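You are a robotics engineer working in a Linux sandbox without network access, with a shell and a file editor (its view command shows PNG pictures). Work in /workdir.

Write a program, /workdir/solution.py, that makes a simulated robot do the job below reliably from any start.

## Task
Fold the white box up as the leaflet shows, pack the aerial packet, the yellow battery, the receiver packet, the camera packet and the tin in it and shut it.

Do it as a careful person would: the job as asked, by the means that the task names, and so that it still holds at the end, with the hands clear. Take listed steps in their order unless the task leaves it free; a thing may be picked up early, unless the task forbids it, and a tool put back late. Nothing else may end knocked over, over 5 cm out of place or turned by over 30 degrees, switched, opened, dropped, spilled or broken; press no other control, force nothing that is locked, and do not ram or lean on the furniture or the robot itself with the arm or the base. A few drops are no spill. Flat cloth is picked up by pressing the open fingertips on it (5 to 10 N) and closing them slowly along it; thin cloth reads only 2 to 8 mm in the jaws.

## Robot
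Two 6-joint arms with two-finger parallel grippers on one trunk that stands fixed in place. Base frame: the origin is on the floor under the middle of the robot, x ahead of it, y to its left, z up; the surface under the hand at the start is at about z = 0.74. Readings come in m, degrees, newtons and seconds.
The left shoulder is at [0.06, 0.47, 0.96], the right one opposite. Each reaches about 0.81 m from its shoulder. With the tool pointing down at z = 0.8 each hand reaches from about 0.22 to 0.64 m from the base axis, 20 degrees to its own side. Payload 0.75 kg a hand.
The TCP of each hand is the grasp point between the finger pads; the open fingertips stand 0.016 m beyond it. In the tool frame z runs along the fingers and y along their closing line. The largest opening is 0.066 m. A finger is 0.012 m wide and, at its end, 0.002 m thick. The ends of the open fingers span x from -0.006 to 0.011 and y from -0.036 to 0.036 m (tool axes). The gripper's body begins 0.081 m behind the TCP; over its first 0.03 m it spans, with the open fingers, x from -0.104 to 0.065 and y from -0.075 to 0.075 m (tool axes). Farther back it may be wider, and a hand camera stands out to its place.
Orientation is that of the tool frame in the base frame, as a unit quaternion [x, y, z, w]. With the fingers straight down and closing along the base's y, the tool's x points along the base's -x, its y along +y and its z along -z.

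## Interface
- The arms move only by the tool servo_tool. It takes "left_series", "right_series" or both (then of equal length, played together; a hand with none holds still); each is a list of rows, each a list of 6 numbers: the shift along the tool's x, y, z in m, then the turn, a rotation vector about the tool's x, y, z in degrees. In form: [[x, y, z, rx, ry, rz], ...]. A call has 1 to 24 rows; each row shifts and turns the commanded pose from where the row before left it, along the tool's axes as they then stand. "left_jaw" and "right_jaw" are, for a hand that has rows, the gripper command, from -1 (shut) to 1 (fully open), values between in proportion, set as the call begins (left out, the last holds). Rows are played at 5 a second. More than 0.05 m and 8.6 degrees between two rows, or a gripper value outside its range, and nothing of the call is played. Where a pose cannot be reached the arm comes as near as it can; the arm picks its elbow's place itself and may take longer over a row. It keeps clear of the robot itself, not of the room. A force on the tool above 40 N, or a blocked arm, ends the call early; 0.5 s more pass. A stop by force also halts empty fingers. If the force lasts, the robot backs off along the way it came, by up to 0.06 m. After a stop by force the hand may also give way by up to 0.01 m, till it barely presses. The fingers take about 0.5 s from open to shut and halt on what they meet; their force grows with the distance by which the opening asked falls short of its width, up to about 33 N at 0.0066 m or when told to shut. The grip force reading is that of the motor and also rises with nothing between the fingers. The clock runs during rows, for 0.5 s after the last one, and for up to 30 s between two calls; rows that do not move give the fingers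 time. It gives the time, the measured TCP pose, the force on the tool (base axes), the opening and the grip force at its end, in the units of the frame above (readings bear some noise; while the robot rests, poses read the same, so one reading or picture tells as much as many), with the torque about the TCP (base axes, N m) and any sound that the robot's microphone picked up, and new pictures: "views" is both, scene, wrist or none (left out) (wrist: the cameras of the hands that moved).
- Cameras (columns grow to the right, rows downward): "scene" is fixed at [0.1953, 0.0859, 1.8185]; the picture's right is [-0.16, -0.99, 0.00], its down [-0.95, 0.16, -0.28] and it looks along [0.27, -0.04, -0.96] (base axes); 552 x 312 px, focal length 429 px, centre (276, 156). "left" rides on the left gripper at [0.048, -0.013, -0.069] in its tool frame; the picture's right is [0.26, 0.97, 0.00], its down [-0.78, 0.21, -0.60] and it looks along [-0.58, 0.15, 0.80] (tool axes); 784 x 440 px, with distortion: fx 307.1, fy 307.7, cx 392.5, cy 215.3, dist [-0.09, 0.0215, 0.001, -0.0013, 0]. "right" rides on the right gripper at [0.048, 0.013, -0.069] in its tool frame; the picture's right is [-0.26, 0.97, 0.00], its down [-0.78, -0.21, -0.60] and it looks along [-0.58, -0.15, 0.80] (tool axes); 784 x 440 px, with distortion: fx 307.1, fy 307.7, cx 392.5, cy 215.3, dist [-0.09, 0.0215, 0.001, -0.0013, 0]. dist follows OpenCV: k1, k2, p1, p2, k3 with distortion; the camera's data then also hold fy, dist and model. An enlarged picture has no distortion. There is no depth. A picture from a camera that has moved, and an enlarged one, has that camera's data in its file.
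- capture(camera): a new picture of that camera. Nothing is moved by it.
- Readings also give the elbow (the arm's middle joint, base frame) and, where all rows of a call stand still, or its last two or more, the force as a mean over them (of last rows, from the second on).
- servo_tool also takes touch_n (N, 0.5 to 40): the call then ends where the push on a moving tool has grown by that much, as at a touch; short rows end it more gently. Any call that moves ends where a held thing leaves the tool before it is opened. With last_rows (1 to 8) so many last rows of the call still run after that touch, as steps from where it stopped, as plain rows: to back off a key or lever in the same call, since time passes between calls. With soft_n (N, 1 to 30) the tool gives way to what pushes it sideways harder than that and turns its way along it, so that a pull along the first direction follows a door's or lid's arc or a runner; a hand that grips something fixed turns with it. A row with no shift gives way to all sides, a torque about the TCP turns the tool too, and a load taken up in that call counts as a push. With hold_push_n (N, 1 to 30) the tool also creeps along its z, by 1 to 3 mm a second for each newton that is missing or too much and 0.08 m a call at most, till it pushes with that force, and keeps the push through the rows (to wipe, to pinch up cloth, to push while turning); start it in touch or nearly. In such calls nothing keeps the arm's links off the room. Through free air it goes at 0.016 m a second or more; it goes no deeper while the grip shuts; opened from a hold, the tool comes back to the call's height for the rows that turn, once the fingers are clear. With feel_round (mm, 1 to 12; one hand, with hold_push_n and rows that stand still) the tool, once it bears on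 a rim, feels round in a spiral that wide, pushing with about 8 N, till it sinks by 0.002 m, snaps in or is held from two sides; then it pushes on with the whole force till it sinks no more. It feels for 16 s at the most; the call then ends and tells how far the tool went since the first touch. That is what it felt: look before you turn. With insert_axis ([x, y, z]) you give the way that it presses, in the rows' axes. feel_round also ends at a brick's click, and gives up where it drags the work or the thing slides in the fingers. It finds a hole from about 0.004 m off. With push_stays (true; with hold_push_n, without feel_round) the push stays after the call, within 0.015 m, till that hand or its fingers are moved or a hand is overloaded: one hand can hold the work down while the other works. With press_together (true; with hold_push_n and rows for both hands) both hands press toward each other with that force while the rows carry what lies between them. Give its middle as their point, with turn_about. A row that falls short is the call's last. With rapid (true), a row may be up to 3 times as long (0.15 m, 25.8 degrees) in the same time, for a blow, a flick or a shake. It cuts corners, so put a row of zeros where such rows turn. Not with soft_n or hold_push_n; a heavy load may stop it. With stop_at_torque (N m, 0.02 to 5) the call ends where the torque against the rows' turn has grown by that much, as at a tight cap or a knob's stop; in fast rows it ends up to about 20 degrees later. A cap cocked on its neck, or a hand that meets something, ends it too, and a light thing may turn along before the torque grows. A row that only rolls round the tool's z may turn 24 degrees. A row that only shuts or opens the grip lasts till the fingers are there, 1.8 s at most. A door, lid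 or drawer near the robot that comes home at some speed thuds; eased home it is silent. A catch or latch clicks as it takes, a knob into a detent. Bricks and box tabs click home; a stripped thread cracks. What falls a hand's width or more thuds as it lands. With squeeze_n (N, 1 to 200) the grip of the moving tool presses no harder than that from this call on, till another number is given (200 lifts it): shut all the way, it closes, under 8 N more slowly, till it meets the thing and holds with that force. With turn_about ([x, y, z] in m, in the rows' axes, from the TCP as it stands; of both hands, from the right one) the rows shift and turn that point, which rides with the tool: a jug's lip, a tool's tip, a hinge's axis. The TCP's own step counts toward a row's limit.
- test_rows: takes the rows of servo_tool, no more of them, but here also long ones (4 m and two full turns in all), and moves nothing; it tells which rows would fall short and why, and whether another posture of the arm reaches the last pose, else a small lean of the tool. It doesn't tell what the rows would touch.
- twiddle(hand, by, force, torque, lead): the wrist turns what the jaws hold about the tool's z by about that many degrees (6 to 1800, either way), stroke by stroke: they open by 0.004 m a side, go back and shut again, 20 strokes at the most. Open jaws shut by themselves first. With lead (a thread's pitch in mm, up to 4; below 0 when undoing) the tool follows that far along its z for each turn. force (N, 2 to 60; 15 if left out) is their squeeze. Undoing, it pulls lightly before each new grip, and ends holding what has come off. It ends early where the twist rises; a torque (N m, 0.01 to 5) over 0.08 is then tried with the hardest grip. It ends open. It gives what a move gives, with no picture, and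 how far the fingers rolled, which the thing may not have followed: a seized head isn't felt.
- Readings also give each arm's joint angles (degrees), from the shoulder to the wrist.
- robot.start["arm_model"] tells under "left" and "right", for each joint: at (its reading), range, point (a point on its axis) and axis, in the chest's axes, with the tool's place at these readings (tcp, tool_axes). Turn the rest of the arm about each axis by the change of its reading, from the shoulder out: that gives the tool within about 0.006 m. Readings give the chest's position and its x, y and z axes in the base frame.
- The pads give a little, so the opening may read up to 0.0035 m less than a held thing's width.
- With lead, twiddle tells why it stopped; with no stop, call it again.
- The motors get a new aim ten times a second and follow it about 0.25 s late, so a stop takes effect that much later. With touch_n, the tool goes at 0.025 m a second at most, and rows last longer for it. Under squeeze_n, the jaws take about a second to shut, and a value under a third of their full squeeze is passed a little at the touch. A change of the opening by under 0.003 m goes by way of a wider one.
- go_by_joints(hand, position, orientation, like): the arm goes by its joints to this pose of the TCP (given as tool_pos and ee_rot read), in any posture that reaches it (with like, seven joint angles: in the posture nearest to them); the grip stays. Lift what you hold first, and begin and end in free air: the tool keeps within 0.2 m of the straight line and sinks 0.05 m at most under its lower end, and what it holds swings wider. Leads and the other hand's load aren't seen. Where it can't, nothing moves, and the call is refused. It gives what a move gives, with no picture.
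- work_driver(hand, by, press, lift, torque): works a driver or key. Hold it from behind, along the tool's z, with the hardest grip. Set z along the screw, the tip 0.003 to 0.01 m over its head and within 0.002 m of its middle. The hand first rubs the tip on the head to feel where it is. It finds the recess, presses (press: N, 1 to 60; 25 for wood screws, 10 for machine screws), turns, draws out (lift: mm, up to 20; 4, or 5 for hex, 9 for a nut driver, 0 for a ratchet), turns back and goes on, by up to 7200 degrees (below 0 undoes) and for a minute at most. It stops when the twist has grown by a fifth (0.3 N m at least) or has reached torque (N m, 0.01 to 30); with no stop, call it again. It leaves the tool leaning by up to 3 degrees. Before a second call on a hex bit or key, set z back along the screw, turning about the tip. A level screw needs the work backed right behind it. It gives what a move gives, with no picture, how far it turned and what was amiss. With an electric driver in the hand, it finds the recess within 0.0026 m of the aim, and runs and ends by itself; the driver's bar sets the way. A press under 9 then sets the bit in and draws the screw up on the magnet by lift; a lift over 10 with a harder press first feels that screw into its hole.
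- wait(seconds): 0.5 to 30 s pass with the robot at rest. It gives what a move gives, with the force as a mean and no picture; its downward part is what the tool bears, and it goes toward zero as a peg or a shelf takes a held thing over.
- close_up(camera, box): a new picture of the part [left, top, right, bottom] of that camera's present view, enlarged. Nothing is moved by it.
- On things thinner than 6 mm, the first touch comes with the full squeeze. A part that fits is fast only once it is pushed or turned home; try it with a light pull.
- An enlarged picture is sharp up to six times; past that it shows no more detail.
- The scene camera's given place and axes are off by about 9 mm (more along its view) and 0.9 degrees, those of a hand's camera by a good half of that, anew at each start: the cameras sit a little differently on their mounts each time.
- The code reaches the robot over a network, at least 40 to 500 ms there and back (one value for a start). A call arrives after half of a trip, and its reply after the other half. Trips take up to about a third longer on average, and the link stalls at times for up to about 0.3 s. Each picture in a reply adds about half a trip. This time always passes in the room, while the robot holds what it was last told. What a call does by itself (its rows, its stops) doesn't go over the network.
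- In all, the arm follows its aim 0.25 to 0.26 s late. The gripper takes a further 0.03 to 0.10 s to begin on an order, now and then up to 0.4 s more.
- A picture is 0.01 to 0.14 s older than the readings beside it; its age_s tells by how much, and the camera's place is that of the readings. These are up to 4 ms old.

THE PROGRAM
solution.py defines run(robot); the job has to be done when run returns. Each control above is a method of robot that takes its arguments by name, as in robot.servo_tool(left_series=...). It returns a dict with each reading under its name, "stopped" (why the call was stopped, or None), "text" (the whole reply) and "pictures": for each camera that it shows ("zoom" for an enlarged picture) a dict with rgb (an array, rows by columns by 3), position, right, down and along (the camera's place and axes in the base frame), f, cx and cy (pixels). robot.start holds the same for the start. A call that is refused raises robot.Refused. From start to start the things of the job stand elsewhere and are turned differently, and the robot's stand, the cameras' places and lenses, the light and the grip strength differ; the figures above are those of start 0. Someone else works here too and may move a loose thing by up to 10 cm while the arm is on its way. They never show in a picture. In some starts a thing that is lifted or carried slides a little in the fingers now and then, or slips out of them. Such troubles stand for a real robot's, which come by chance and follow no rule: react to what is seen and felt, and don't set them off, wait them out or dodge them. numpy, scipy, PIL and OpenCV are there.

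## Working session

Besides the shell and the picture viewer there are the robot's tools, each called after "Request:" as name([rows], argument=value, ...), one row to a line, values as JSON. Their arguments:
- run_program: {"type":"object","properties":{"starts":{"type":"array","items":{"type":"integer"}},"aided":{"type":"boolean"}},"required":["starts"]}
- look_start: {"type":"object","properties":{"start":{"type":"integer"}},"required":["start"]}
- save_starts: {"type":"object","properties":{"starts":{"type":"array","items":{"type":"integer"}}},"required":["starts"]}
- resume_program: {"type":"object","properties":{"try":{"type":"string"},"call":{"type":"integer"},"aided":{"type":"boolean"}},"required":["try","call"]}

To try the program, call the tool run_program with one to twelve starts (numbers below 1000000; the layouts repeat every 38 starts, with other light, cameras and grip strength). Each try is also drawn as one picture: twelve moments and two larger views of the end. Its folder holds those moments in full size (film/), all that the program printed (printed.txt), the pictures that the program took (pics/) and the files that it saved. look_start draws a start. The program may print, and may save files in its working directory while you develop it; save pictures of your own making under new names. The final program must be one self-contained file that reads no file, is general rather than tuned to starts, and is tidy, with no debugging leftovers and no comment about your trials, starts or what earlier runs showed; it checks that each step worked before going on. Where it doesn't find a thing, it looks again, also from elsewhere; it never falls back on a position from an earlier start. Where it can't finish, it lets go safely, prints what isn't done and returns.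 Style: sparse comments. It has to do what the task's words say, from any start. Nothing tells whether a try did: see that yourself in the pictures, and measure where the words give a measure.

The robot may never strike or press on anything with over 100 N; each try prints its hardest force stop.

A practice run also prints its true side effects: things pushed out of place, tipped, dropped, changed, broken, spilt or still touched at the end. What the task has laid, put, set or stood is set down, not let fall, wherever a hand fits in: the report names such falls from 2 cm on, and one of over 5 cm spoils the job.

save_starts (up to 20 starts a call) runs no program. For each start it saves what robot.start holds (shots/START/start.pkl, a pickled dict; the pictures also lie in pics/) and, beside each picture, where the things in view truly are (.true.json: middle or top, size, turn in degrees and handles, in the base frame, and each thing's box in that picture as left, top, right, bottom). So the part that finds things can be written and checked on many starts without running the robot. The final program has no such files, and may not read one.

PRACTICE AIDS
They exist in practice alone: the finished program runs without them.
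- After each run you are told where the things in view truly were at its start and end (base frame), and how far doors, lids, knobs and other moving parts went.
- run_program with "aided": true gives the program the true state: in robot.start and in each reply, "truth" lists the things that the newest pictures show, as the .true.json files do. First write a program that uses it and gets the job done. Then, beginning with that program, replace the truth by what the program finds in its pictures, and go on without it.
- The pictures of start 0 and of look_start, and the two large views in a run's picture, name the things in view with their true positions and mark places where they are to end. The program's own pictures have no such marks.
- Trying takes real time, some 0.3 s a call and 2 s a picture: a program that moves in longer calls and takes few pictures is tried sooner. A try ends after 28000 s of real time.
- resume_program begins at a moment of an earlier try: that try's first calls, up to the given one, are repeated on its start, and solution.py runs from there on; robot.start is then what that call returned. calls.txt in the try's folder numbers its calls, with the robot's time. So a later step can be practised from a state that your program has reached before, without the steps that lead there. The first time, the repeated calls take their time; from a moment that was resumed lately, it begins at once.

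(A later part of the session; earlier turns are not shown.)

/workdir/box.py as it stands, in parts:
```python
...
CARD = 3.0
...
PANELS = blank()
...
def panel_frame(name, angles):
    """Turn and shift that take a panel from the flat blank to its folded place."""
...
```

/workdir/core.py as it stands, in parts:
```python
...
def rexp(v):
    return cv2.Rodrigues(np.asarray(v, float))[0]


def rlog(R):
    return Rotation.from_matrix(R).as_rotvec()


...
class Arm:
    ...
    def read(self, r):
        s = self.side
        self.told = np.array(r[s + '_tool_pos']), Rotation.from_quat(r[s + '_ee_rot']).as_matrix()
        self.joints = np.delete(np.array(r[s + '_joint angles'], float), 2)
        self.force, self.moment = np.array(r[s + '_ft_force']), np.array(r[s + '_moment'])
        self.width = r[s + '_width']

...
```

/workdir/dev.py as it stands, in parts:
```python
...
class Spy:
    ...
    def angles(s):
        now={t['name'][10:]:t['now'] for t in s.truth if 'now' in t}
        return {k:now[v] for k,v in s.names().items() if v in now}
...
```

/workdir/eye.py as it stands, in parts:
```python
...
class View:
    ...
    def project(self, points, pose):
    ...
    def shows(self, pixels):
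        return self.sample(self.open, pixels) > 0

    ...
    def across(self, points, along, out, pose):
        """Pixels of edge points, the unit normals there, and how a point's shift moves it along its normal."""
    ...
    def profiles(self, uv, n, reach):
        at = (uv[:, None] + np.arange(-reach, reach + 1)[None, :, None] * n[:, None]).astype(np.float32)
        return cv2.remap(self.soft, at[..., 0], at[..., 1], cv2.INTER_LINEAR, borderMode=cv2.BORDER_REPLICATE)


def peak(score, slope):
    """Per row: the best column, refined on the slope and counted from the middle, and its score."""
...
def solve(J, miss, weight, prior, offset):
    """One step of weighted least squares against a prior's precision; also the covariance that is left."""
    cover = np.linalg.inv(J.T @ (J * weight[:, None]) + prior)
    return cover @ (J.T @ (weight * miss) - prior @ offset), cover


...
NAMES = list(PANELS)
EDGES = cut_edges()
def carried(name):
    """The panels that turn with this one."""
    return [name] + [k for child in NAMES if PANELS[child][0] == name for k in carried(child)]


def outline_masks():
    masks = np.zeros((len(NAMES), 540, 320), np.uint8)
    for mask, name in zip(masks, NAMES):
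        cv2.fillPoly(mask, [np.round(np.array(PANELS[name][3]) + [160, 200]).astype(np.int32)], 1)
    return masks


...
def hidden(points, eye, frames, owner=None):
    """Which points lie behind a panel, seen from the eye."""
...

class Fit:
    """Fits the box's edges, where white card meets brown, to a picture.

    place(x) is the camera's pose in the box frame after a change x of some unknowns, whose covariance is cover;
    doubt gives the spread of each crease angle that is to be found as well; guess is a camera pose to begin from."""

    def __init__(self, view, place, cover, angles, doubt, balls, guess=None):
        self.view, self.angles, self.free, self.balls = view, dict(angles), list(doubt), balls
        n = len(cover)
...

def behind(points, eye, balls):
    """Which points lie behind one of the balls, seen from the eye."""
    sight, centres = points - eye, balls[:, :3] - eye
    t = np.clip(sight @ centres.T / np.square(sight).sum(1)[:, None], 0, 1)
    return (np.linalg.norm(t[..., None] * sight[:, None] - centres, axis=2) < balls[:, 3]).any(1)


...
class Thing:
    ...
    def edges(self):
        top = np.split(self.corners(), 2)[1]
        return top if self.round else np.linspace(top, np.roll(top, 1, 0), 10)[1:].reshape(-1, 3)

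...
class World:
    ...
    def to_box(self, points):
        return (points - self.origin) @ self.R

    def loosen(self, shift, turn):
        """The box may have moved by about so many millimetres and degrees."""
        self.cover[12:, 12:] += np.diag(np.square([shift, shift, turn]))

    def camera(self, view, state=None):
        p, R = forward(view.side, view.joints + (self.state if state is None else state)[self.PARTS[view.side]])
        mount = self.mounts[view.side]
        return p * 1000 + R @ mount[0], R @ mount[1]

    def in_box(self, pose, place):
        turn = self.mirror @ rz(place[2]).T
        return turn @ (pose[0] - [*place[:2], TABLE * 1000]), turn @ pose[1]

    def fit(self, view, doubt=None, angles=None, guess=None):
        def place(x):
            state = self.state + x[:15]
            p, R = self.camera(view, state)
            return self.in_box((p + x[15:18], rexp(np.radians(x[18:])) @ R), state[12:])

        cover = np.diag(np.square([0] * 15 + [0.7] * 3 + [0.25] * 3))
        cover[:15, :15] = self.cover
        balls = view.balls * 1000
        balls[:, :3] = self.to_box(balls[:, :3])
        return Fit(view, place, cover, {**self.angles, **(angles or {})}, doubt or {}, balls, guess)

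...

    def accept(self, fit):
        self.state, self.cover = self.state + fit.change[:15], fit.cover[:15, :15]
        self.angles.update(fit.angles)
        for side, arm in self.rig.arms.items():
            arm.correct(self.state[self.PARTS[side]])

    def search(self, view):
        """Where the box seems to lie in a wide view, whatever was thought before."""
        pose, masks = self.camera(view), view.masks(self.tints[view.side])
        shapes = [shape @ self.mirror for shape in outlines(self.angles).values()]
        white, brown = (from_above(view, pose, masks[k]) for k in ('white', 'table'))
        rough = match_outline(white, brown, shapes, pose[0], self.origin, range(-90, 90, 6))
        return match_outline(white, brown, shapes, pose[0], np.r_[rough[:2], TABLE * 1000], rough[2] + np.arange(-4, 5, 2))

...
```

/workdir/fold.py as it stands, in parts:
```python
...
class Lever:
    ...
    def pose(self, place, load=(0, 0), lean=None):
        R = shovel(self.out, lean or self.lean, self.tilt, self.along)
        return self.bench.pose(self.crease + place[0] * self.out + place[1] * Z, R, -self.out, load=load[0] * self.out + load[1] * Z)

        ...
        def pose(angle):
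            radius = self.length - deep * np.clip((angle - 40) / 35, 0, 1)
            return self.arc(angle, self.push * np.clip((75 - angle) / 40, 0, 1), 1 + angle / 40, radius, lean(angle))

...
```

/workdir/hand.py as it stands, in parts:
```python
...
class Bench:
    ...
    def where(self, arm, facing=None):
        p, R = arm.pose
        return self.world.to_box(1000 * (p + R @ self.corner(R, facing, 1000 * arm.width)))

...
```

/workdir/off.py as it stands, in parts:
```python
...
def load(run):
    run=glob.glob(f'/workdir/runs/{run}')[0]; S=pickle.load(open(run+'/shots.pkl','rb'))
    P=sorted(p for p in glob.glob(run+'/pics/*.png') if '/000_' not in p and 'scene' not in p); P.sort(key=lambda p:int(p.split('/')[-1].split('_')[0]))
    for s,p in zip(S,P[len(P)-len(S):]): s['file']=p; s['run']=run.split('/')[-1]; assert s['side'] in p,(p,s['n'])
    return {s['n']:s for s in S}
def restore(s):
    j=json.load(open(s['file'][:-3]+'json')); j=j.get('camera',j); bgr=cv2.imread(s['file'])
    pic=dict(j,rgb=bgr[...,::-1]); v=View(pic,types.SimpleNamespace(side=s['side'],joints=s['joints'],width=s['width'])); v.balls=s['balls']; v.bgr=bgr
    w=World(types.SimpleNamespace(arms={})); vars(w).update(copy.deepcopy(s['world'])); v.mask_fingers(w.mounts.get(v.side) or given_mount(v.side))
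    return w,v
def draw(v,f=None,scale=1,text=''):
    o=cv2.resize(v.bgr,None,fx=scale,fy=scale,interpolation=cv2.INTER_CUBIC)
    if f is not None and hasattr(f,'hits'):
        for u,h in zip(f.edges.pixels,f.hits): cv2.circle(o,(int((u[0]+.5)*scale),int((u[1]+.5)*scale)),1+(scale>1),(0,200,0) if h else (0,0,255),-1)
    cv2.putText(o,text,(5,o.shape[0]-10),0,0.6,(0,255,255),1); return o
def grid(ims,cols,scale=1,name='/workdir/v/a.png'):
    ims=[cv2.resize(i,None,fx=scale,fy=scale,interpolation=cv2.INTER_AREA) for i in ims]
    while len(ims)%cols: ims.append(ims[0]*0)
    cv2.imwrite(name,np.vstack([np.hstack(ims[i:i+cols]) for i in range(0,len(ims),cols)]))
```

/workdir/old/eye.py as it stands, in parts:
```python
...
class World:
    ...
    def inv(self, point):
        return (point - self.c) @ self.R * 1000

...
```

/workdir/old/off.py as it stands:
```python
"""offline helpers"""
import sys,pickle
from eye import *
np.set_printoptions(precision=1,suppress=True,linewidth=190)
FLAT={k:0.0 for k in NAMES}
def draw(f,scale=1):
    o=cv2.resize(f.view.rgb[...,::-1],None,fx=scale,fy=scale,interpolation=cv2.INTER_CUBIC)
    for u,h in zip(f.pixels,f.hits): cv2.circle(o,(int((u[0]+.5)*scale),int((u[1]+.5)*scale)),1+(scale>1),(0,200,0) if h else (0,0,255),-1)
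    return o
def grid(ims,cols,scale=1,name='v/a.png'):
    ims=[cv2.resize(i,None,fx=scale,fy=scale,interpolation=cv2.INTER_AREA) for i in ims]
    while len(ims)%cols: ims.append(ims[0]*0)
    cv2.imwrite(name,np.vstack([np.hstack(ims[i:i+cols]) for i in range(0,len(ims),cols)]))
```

View /workdir/v/a.png

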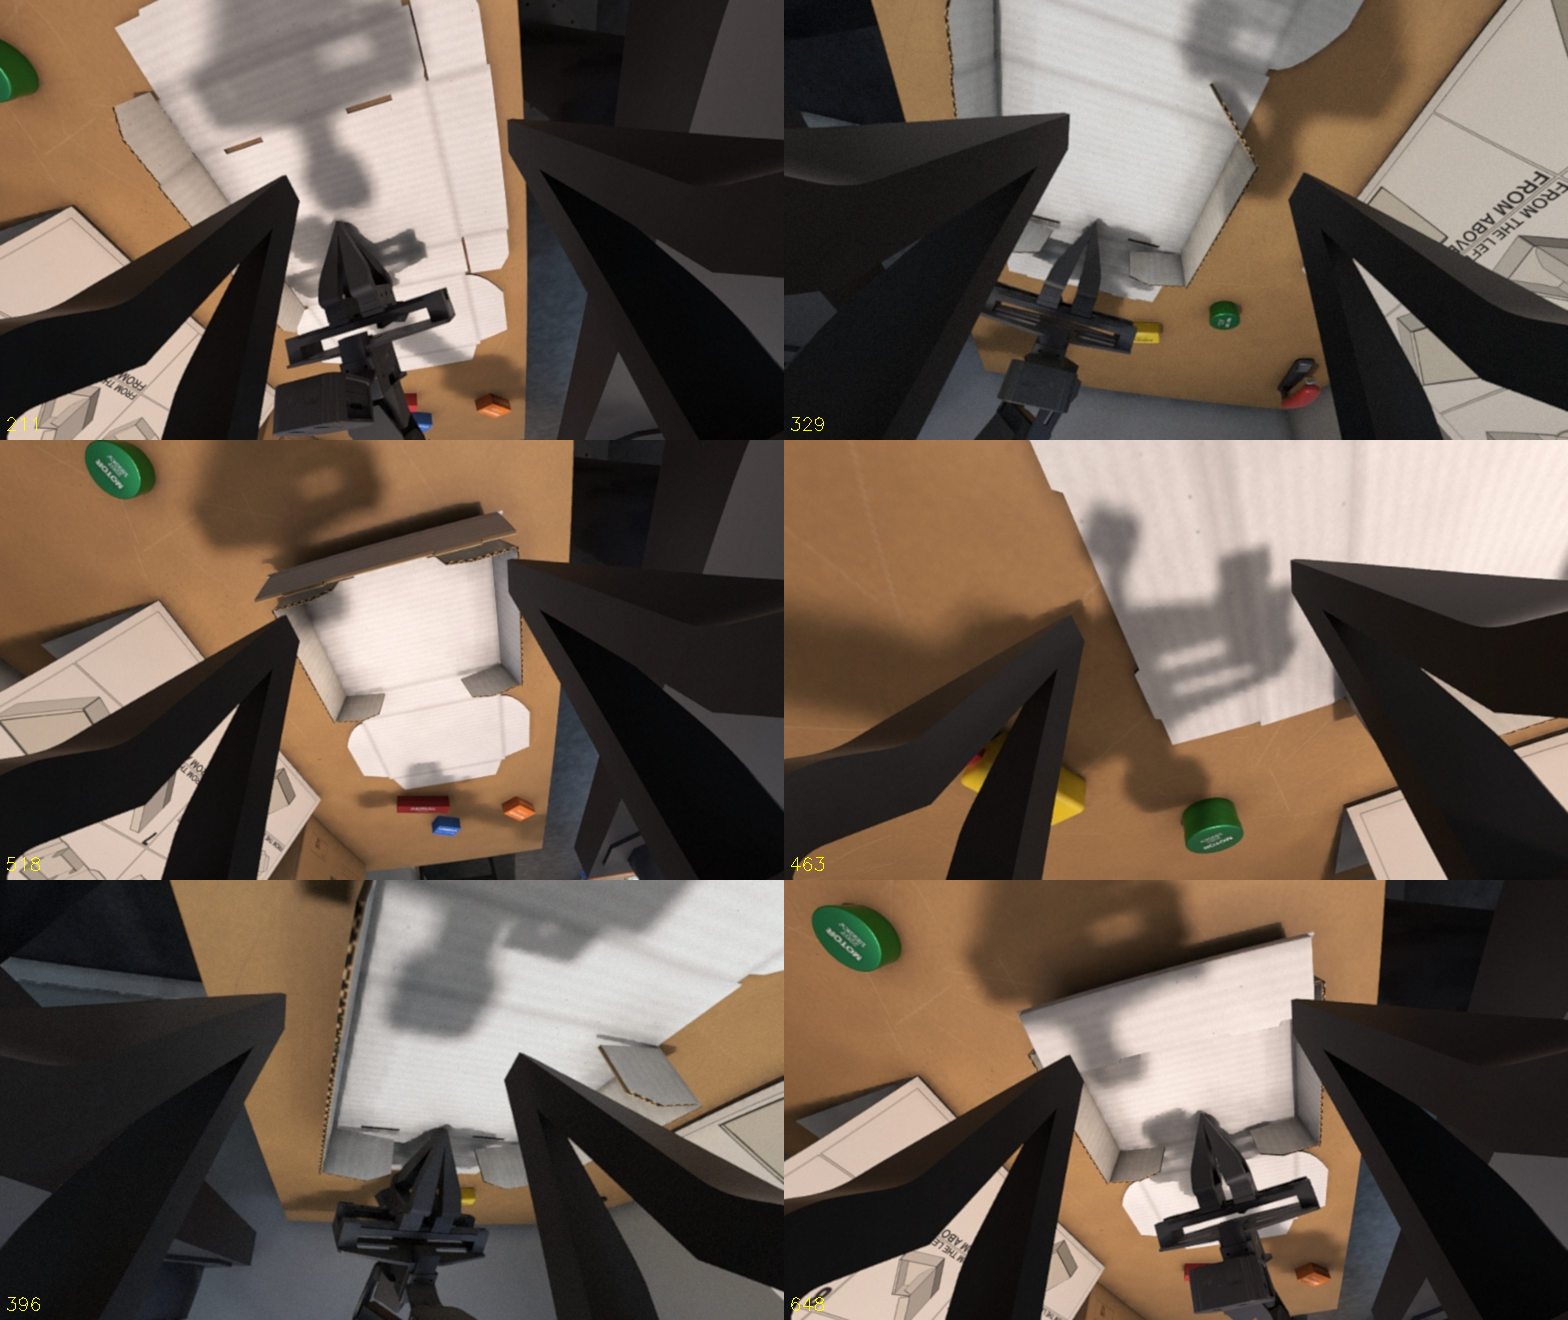

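```bash
cd /workdir && python3 - <<'E'
import re
s=open('eye.py').read()
a=s.index('class Fit:'); b=s.index('def behind(')
new='''class Edges:
    """The points of the box's cut edges that a camera should see, for given crease angles."""

    def __init__(self, view, pose, angles, balls, skip=()):
        self.view, self.pose, self.frames = view, pose, [panel_frame(name, angles) for name in NAMES]
        owner, flat, along, out = EDGES
        R, p = (np.array([f[k] for f in self.frames])[owner] for k in (0, 1))
        points = np.einsum('nij,nj->ni', R, flat) + p
        facing = ((pose[0] - points) * R[:, :, 2]).sum(1) - CARD / 2
        points += CARD * (facing > 0)[:, None] * R[:, :, 2]
        sight = points - pose[0]
        far = np.linalg.norm(sight, axis=1)
        shown = (sight @ pose[1][:, 2] > 0.45 * far) & view.shows(view.project(points, pose)) & ~among(owner, skip)
        shown &= ~hidden(points, pose[0], self.frames, owner) & ~behind(points, pose[0], balls)
        self.points, self.owner, self.edge_on = points[shown], owner[shown], (abs(facing) < 0.12 * far)[shown]
        along, out = (np.einsum('nij,nj->ni', R[shown], v[shown]) for v in (along, out))
        self.pixels, self.normals, self.slopes = view.across(self.points, along, out, pose)

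    def jacobian(self, moves, names):
        """How the points move across their edges with the camera's moves and with these creases."""
        J = [np.c_[-self.slopes, np.cross(self.slopes, self.points - self.pose[0])] @ moves]
        for name in names:
            R, p = self.frames[NAMES.index(name)]
            axis, pivot = R @ np.cross(PANELS[name][2], Z), R @ [*PANELS[name][1], CARD / 2] + p
            J.append(np.radians((np.cross(axis, self.points - pivot) * self.slopes).sum(1) * among(self.owner, [name]))[:, None])
        return np.hstack(J)

    def measure(self, loose):
        """How far across each edge white card meets brown, and whether it does."""
        reach = int(2.2 * loose.max()) + 1
        v = self.view.profiles(self.pixels, self.normals, reach + 3) + 6
        blue, brown = v[..., 2], np.log(v[..., 0] / v[..., 2])
        outer = np.maximum(brown[:, 6:], brown[:, 5:-1])
        slope = (blue[:, 2:-4] - blue[:, 4:-2]) / (blue[:, :-6] + blue[:, 6:])
        edge = (outer - brown[:, :-6] > 0.2) & (blue[:, :-6] > 45) & (blue[:, :-6] > 1.25 * blue[:, 5:-1]) & (v[:, 5:-1, 0] > 40)
        near = np.exp(-0.125 * (np.arange(-reach, reach + 1) / loose[:, None]) ** 2)
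        miss, score = peak(np.where(edge & (near > 0.5), np.minimum(slope, 0.25), 0) * near, slope)
        return miss, (score > 0.05) & ~self.edge_on

    def support(self, loose=2.5):
        """How well the picture bears these edges out; here a sharp step of any kind counts for something."""
        if len(self.points) < 8:
            return 0
        miss, found = self.measure(np.full(len(self.points), loose))
        v = np.log(self.view.profiles(self.pixels, self.normals, 5)[..., 2] + 12)
        step = (abs(v[:, 2:] - v[:, :-2]) * np.exp(-0.5 * (np.arange(-4, 5) / loose) ** 2)).max(1)
        sharp = np.clip((step - 0.08) / 0.15, 0, 1) * (self.points[:, 2] > 8)
        return (np.maximum(found * np.exp(-0.5 * (miss / loose) ** 2), np.where(self.edge_on, 1, 0.7) * sharp) - 0.3).sum()


class Fit:
    """Fits the box's edges to a picture.

    place(x) is the camera's pose in the box frame after a change x of some unknowns, whose covariance is cover;
    doubt gives the spread of each crease angle that is to be found as well; guess is a camera pose to begin from."""

    def __init__(self, view, place, cover, angles, doubt, balls, guess=None, skip=()):
        self.angles, self.free = dict(angles), list(doubt)
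        n = len(cover)
        before = np.diag(np.r_[np.zeros(n), np.square([doubt[k] for k in self.free])])
        before[:n, :n] = cover
        prior, x = np.linalg.inv(before), np.zeros(len(before))
        self.share, self.count, self.good = 0, 0, False
        for scale in (() if guess is None else (None,) * 3) + (1, 1, 0.7, 0.5, 0.3, 0.2, 0.1, 0.05, 0, 0):
            self.pose = place(x[:n])
            if scale in (None, 1):
                moves = np.array([np.r_[p - self.pose[0], rlog(R @ self.pose[1].T)]
                                  for p, R in map(place, x[:n] + np.eye(n) * 0.01)]).T / 0.01
            self.edges = edges = Edges(view, self.pose, self.angles, balls, skip)
            if len(edges.points) < 8:
                return
            J = edges.jacobian(moves, self.free)
            if scale is None:
                miss = ((view.project(edges.points, guess) - edges.pixels) * edges.normals).sum(1)
                x += solve(J, miss, np.full(len(J), 0.002), prior, x)[0]
                continue
            spread = np.sqrt(((J @ before) * J).sum(1))
            loose = np.hypot(np.minimum(scale * spread, 20 if guess is None else 10 * scale), 1.5)
            miss, found = edges.measure(loose)
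            step = np.zeros(len(x))
            for _ in range(4):
                step, after = solve(J, miss, 0.3 * found / ((0.45 * loose) ** 2 + (miss - J @ step) ** 2), prior, x)
            x += step
            self.angles.update({k: angles[k] + v for k, v in zip(self.free, x[n:])})
        self.hits = found & (abs(miss - J @ step) < 1.5)
        self.count = self.hits.sum()
        self.share = self.count / max(1, (~edges.edge_on).sum())
        self.good = self.share > 0.3 and self.count > 10
        self.change, self.cover = x[:n], after[:n, :n]


'''
s=s[:a]+new+s[b:]
s=s.replace('''def outline_masks():''','''def among(owner, names):
    return np.isin(owner, [NAMES.index(k) for name in names for k in carried(name)])


def outline_masks():''')
a=s.index('    def fit(self, view'); b=s.index('    def accept(')
s=s[:a]+'''    def fit(self, view, doubt=None, angles=None, guess=None, skip=()):
        def place(x):
            state = self.state + x[:15]
            p, R = self.camera(view, state)
            return self.in_box((p + x[15:18], rexp(np.radians(x[18:])) @ R), state[12:])

        cover = np.diag(np.square([0] * 15 + [0.7] * 3 + [0.25] * 3))
        cover[:15, :15] = self.cover
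        return Fit(view, place, cover, {**self.angles, **(angles or {})}, doubt or {}, self.other_hand(view), guess, skip)

    def other_hand(self, view):
        return np.c_[self.to_box(1000 * view.balls[:, :3]), 1000 * view.balls[:, 3]]

    def scan(self, view, options):
        """The fit for the best of some options for crease angles."""
        names, balls = list(options[0]), self.other_hand(view)
        fixed = self.fit(view, skip=names)
        if not fixed.good:
            fixed = self.fit(view, dict.fromkeys(names, 4))
        options = options + [{name: self.angles[name] for name in names}]
        best = sorted(options, key=lambda o: -Edges(view, fixed.pose, {**self.angles, **o}, balls).support())[:3]
        return max((self.fit(view, dict.fromkeys(names, 3), o, fixed.pose) for o in best), key=lambda fit: fit.edges.support(1.5))

'''+s[b:]
open('eye.py','w').write(s)
E
cat > t3.py <<'E'
from off import *
import itertools
def options(**ranges): return [dict(zip((k.replace('_',' ') for k in ranges),v)) for v in itertools.product(*ranges.values())]
def short(k): return ''.join(w[0] for w in k.split()).upper() if ' ' in k else k
for run in sys.argv[1:]:
    S=load(run); log=open(f'runs/{run}/log.txt').read(); ims=[]
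    for n,s in S.items():
        m=re.search(rf'^ *{n} survey (.*)',log,re.M) if (re:=__import__('re')) else None
        if not m: continue
        names=[next(k for k in NAMES if short(k)==t.split('=')[0]) for t in m.group(1).split()]
        w,v=restore(s); w.loosen(3,1); t0=time.time()
        if len(names)==1: o=[{names[0]:a} for a in range(0,112,4)]
        elif len(names)==2: o=[{names[0]:a,names[1]:b} for a in range(66,95,4) for b in range(0,135,6)]
        else: o=[dict(front=a,rim=b,inner=c) for a in range(0,96,6) for b in range(0,70,11) for c in (0,20,40,70)]+[dict(front=90,rim=80,inner=100)]
        f=w.scan(v,o); T=s['angles']
        txt=f'{n} {f.share:.2f} '+' '.join(f"{short(k)}={f.angles[k]:.0f}({T.get(k,np.nan):.0f})" for k in names)
        print(txt,f'{time.time()-t0:.1f}s', '  <<<' if any(abs(f.angles[k]-T.get(k,f.angles[k]))>4 for k in names) else '')
        if any(abs(f.angles[k]-T.get(k,f.angles[k]))>4 for k in names): ims.append(draw(v,f,text=txt))
    if ims: grid(ims,2)
E
python3 t3.py 055_start9 055_start4
```

```text
117 0.79 FS=81(82) 0.5s 
175 0.80 NS=16(10) 0.5s   <<<
198 0.84 NS=96(86) 0.5s   <<<
226 0.74 FS=82(82) FFE=85(85) 1.3s 
248 0.69 NS=85(86) NFE=89(90) 1.3s 
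277 0.63 FS=82(82) FBE=38(39) 1.3s 
318 0.65 FS=82(82) FBE=90(90) 1.3s 
339 0.59 NS=83(84) NBE=89(89) 1.3s 
397 0.68 front=0(nan) rim=13(15) inner=2(1) 2.7s 
444 0.66 front=-2(nan) rim=26(14) inner=-6(1) 2.7s   <<<
507 0.67 front=0(nan) rim=13(14) inner=2(1) 2.7s 
571 0.66 front=-2(nan) rim=26(nan) inner=-6(1) 2.7s   <<<
168 0.77 FS=81(82) 0.5s 
211 0.79 NS=4(5) 0.5s 
251 0.71 NS=83(84) 0.5s 
279 0.64 FS=82(82) FFE=85(85) 1.3s 
300 0.61 NS=83(84) NFE=87(88) 1.4s 
329 0.61 FS=82(82) FBE=48(51) 1.4s 
353 0.56 FS=69(nan) FBE=72(73) 1.3s 
391 0.57 FS=82(82) FBE=91(92) 1.3s 
413 0.55 NS=83(84) NBE=52(51) 1.3s 
429 0.55 NS=83(84) NBE=47(46) 1.3s 
449 0.55 NS=83(84) NBE=88(89) 1.3s 
518 0.53 front=65(56) rim=-0(35) inner=20(1) 3.1s   <<<
563 0.63 front=54(56) rim=44(35) inner=20(21) 4.3s   <<<
591 0.62 front=23(49) rim=66(34) inner=70(21) 4.0s   <<<
648 0.49 front=55(56) rim=42(40) inner=68(71) 2.8s 
```

View /workdir/v/a.png

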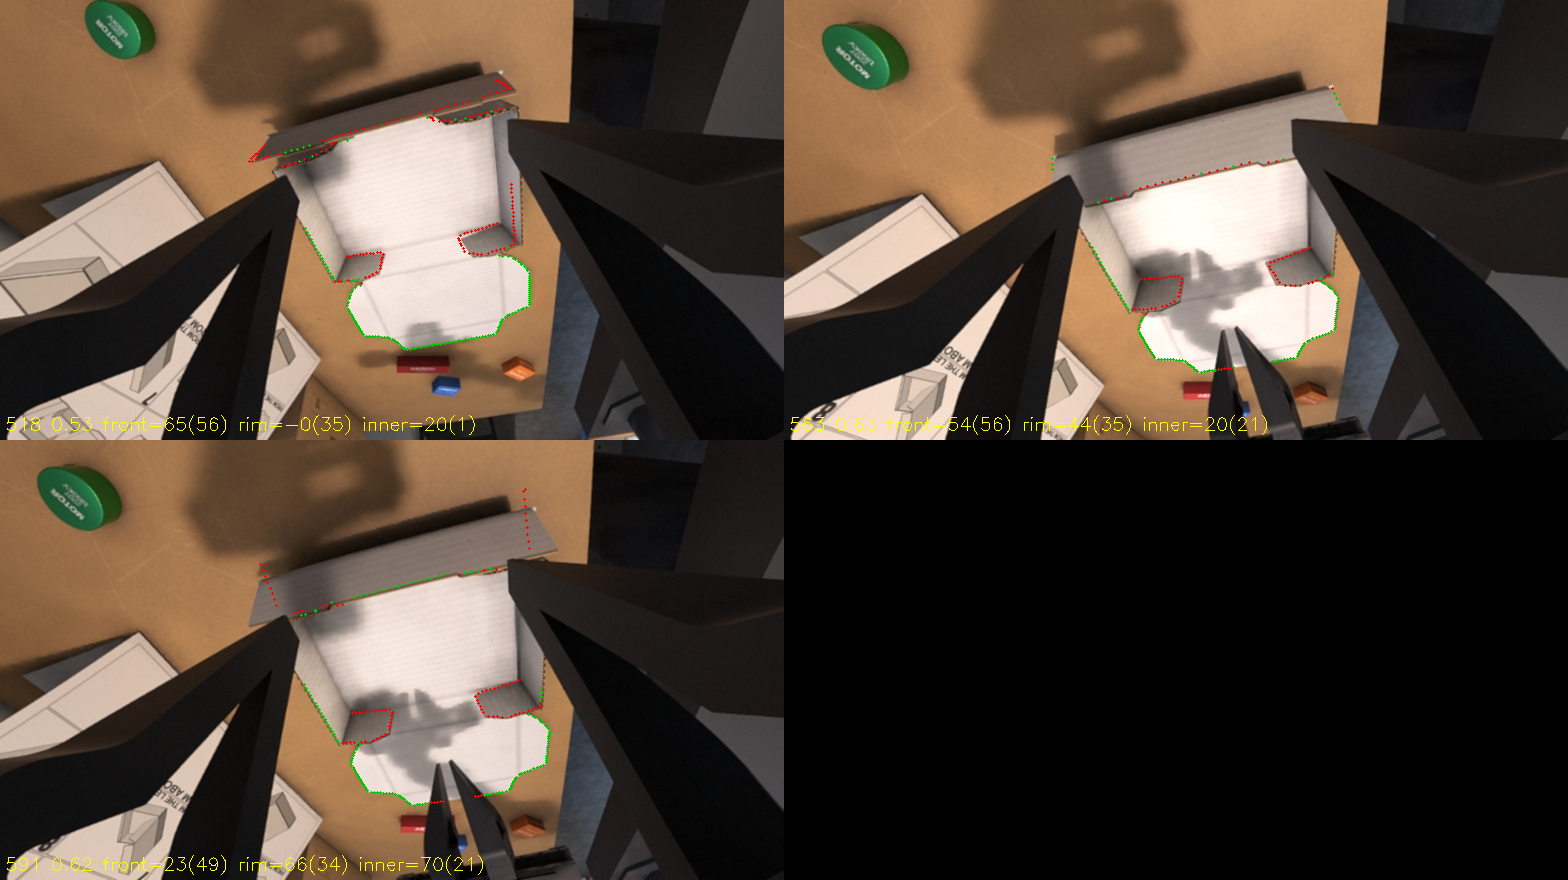

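```bash
cd /workdir && cat > lg.sh <<'E'
#!/bin/bash
# lg.sh RUN FROM TO [names regex to keep]: part of a log
awk -v a=$2 -v b=$3 '$1>=a && $1<=b' runs/$1/log.txt | python3 -c "
import sys,re
keep=sys.argv[1]
for l in sys.stdin:
    l=re.sub(r'\b([A-Za-z]+)=(-?\d+)(?=\s)',lambda m:m.group(0) if re.fullmatch(keep,m.group(1)) or 'accept' in l or 'survey ' in l else '',l)
    l=re.sub(r' raw(\d+)',lambda m:' raw'+m.group(1) if int(m.group(1))>27 else '',l)
    if len(sys.argv)>2: l=re.sub(r'([lr]) \[[-0-9 ]*\] w0 F(\[[-0-9 ]*\])',r'\1\2',l)
    print(re.sub(' +',' ',l.strip())[:170])
" "${4:-.*}" $5
E
chmod +x lg.sh; ./lg.sh 055_start9 122 192 NS h | grep -v shot; echo; ./lg.sh 055_start9 80 112 FS h | grep -v shot
```

```text
122 accept 0.94 146 place [401.5 -70.9 -1.8] err [-0.5 -4.9 0.2] NS=0(0)
123 l[1 -3 22] | r [-119 -26 11] w66 F[-2 -3 1]
124 l[-0 -2 22] | r [-121 -25 9] w66 F[-2 -4 1]
125 l[-1 -3 22] | r [-121 -25 8] w66 F[-1 -4 2]
126 l[1 -5 20] | r [-122 -24 6] w66 F[-2 -4 10]
127 l[9 -7 17] | r [-117 -25 6] w66 F[-13 -5 7]
128 l[8 -6 18] | r [-116 -25 7] w66 F[-11 -3 -3] NS=1
129 l[8 -4 23] | r [-115 -25 7] w66 F[-14 -3 -1] NS=1
130 l[10 -4 15] | r [-115 -24 8] w66 F[-14 -2 -3] NS=1
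131 l[11 -3 18] | r [-115 -25 8] w66 F[-14 -1 -5] NS=2
132 l[11 -3 20] | r [-115 -25 11] w66 F[-15 1 -4] NS=5
133 l[9 -4 23] | r [-113 -25 13] w66 F[-14 -0 -6] NS=8
134 l[11 -3 21] | r [-112 -27 17] w66 F[-15 2 -6] NS=12
135 l[11 -2 21] | r [-93 -31 25] w66 F[-0 -1 -3]
135 pry near side (15, 20) False turned 13 push 15
136 l[-4 6 27] raw28 | r [-123 -24 37] w66 F[-0 2 -4]
138 accept 0.95 149 place [404.1 -69. -0.1] err [-0.9 -5. -0.1] NS=0(0)
139 l[-3 5 28] raw28 | r [-122 -26 12] w66 F[0 -0 3]
140 l[-4 4 28] raw28 | r [-121 -25 10] w66 F[-2 -5 2]
141 l[-2 5 27] | r [-121 -23 8] w66 F[-2 -3 1]
142 l[-3 4 26] | r [-122 -24 6] w66 F[-3 -5 4]
143 l[7 -3 19] | r [-116 -24 6] w66 F[-15 -5 9]
144 l[5 0 20] | r [-116 -24 8] w66 F[-14 -4 -0] NS=1
145 l[7 -1 20] | r [-115 -24 8] w66 F[-13 -2 -4] NS=1
146 l[9 -1 22] | r [-115 -24 8] w66 F[-13 -0 -6] NS=2
147 l[11 -2 19] | r [-115 -24 9] w66 F[-16 -1 -2] NS=3
148 l[10 -1 21] | r [-114 -25 9] w66 F[-15 -2 -6] NS=3
149 l[12 -2 20] | r [-113 -24 14] w66 F[-15 0 -5] NS=8
150 l[14 -3 18] | r [-112 -25 16] w66 F[-16 0 -5] NS=11
151 l[15 -2 20] | r [-111 -26 18] w66 F[-16 1 -4] NS=14
152 l[14 -1 21] | r [-110 -27 18] w66 F[-18 1 -4] NS=15
153 l[11 1 23] | r [-89 -32 29] w66 F[0 0 -3]
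153 pry near side (16, 20) False turned 16 push 16
154 l[-2 4 26] | r [-123 -25 41] w66 F[-0 -0 -3]
156 accept 0.93 148 place [407.9 -67.6 1.8] err [-1.1 -5.6 -0.2] NS=1(0)
157 l[-0 2 24] | r [-121 -24 14] w66 F[-1 0 2]
158 l[-1 1 25] | r [-122 -26 8] w66 F[0 -1 2]
159 l[-1 2 25] | r [-121 -27 6] w66 F[-1 0 2]
160 l[5 2 20] | r [-116 -26 7] w66 F[-16 -10 10]
161 l[6 2 21] | r [-115 -26 7] w66 F[-14 -6 -2]
162 l[4 -1 22] | r [-116 -26 7] w66 F[-8 -1 -4]
163 l[4 1 21] | r [-116 -26 8] w66 F[-9 -0 -5] NS=2
164 l[5 1 22] | r [-116 -26 11] w66 F[-11 -1 -4] NS=6
165 l[5 1 23] | r [-115 -26 13] w66 F[-10 -0 -5] NS=9
166 l[5 1 22] | r [-114 -26 16] w66 F[-10 1 -6] NS=12
167 l[8 -2 21] | r [-114 -26 18] w66 F[-11 1 -5] NS=14
168 l[9 -2 21] | r [-114 -26 20] w66 F[-11 2 -6] NS=17
169 l[7 -1 21] | r [-113 -27 23] w66 F[-13 1 -5] NS=21
169 pry near side (10, 20) True turned 20 push 10 NS=21
170 l[7 -2 21] | r [-42 -28 36] w66 F[0 1 2] NS=10
172 l[-1 2 24] | r [-100 -26 114] w66 F[1 -1 -2] NS=10
175 accept 0.52 117 place [407.8 -66.6 2.4] err [-1.2 -4.6 -0.6] NS=80(10)
175 survey NS=80(10)
175 hold l [-2 25 7] down 20 [-1 1 23]
177 l[0 1 23] | r [-123 -26 43] w66 F[1 1 2] NS=10
179 accept 0.91 145 place [408.2 -66.4 2.5] err [-0.8 -4.4 -0.5] NS=10(10)
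180 l[-1 2 23] | r [-120 -27 13] w66 F[-0 -0 2] NS=10
181 l[-0 1 23] | r [-123 -25 11] w66 F[-1 -2 -0] NS=10
182 l[-0 1 23] | r [-122 -24 10] w66 F[-1 -1 1] NS=10
183 l[1 1 23] | r [-122 -23 8] w66 F[-1 -1 1] NS=10
184 l[-0 1 24] | r [-121 -24 6] w66 F[-2 -1 1] NS=10
185 l[5 3 24] | r [-115 -25 7] w66 F[-11 -3 5] NS=10
186 l[7 1 23] | r [-115 -25 7] w66 F[-14 -4 1] NS=10
187 l[3 5 21] | r [-115 -25 7] w66 F[-8 -1 -3] NS=10
188 l[5 1 21] | r [-115 -25 11] w66 F[-9 -1 -3] NS=14
189 l[5 2 22] | r [-113 -25 14] w66 F[-8 1 -4] NS=19
190 l[7 1 20] | r [-112 -25 17] w66 F[-10 0 -2] NS=22
191 l[7 -0 20] | r [-111 -25 20] w66 F[-11 -0 -4] NS=26
192 l[8 -0 20] | r [-111 -25 22] w66 F[-11 2 -3] NS=29
192 pry near side (10, 20) True turned 21 push 11 NS=29

80 l[-2 4 25] | r [120 -24 15] w66 F[-7 -4 2]
81 l[-2 3 24] | r [122 -27 12] w66 F[-7 -3 2]
82 l[-2 2 23] | r [123 -27 10] w66 F[1 -1 3]
83 l[-1 3 25] | r [122 -26 8] w66 F[-2 -2 4]
84 l[-2 3 23] | r [122 -26 8] w66 F[-1 -1 3]
85 l[-2 1 24] | r [122 -26 8] w66 F[-3 -3 5]
86 l[-3 2 24] | r [122 -26 8] w66 F[-6 -5 6]
87 l[-2 1 23] | r [124 -25 8] w66 F[-8 -5 5]
88 l[-2 -0 22] | r [124 -25 8] w65 F[-2 -5 9]
89 l[-9 4 26] | r [116 -28 9] w66 F[19 4 -3] FS=1
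90 l[-9 4 26] | r [115 -28 11] w66 F[15 2 -6] FS=2
91 l[-10 4 27] raw28 | r [115 -28 14] w66 F[18 3 -4] FS=7
92 l[-9 5 27] raw28 | r [114 -28 17] w66 F[18 3 -6] FS=10
93 l[-6 2 28] raw28 | r [114 -29 20] w66 F[15 3 -4] FS=13
94 l[-7 1 24] | r [114 -29 20] w66 F[15 4 -6] FS=14
95 l[-8 1 24] | r [112 -29 24] w66 F[17 4 -4] FS=19
96 l[-7 1 23] | r [111 -30 26] w66 F[17 4 -4] FS=22
96 pry far side (15, 20) True turned 22 push 7 FS=22
97 l[1 -3 22] | r [123 -25 39] w66 F[6 2 -3] FS=5
99 accept 0.81 130 place [401.6 -69.5 -1. ] err [-1.4 -3.5 -0. ] FS=5(5)
100 l[2 -5 21] | r [122 -27 14] w66 F[0 1 1] FS=5
101 l[2 -5 21] | r [123 -26 12] w66 F[-7 -3 1] FS=5
102 l[2 -5 21] | r [122 -26 10] w66 F[1 1 2] FS=5
103 l[2 -4 21] | r [122 -26 8] w66 F[1 -1 3] FS=5
104 l[2 -5 19] | r [122 -26 7] w66 F[1 -2 3] FS=5
105 l[-8 1 25] | r [115 -26 11] w66 F[15 3 -2] FS=8
106 l[-8 1 26] | r [115 -26 12] w66 F[13 2 -4] FS=10
107 l[-5 -1 25] | r [114 -27 15] w66 F[12 1 -4] FS=13
108 l[-5 -1 24] | r [114 -26 18] w66 F[14 4 -4] FS=16
109 l[-3 -0 24] | r [114 -26 18] w66 F[13 4 -3] FS=17
110 l[-5 -0 22] | r [113 -26 21] w66 F[12 4 -4] FS=20
111 l[-3 -1 22] | r [111 -27 24] w66 F[13 5 -4] FS=24
111 pry far side (10, 20) True turned 21 push 3 FS=24
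112 l[-8 0 25] | r [47 -27 43] w66 F[0 -1 4] FS=136
```

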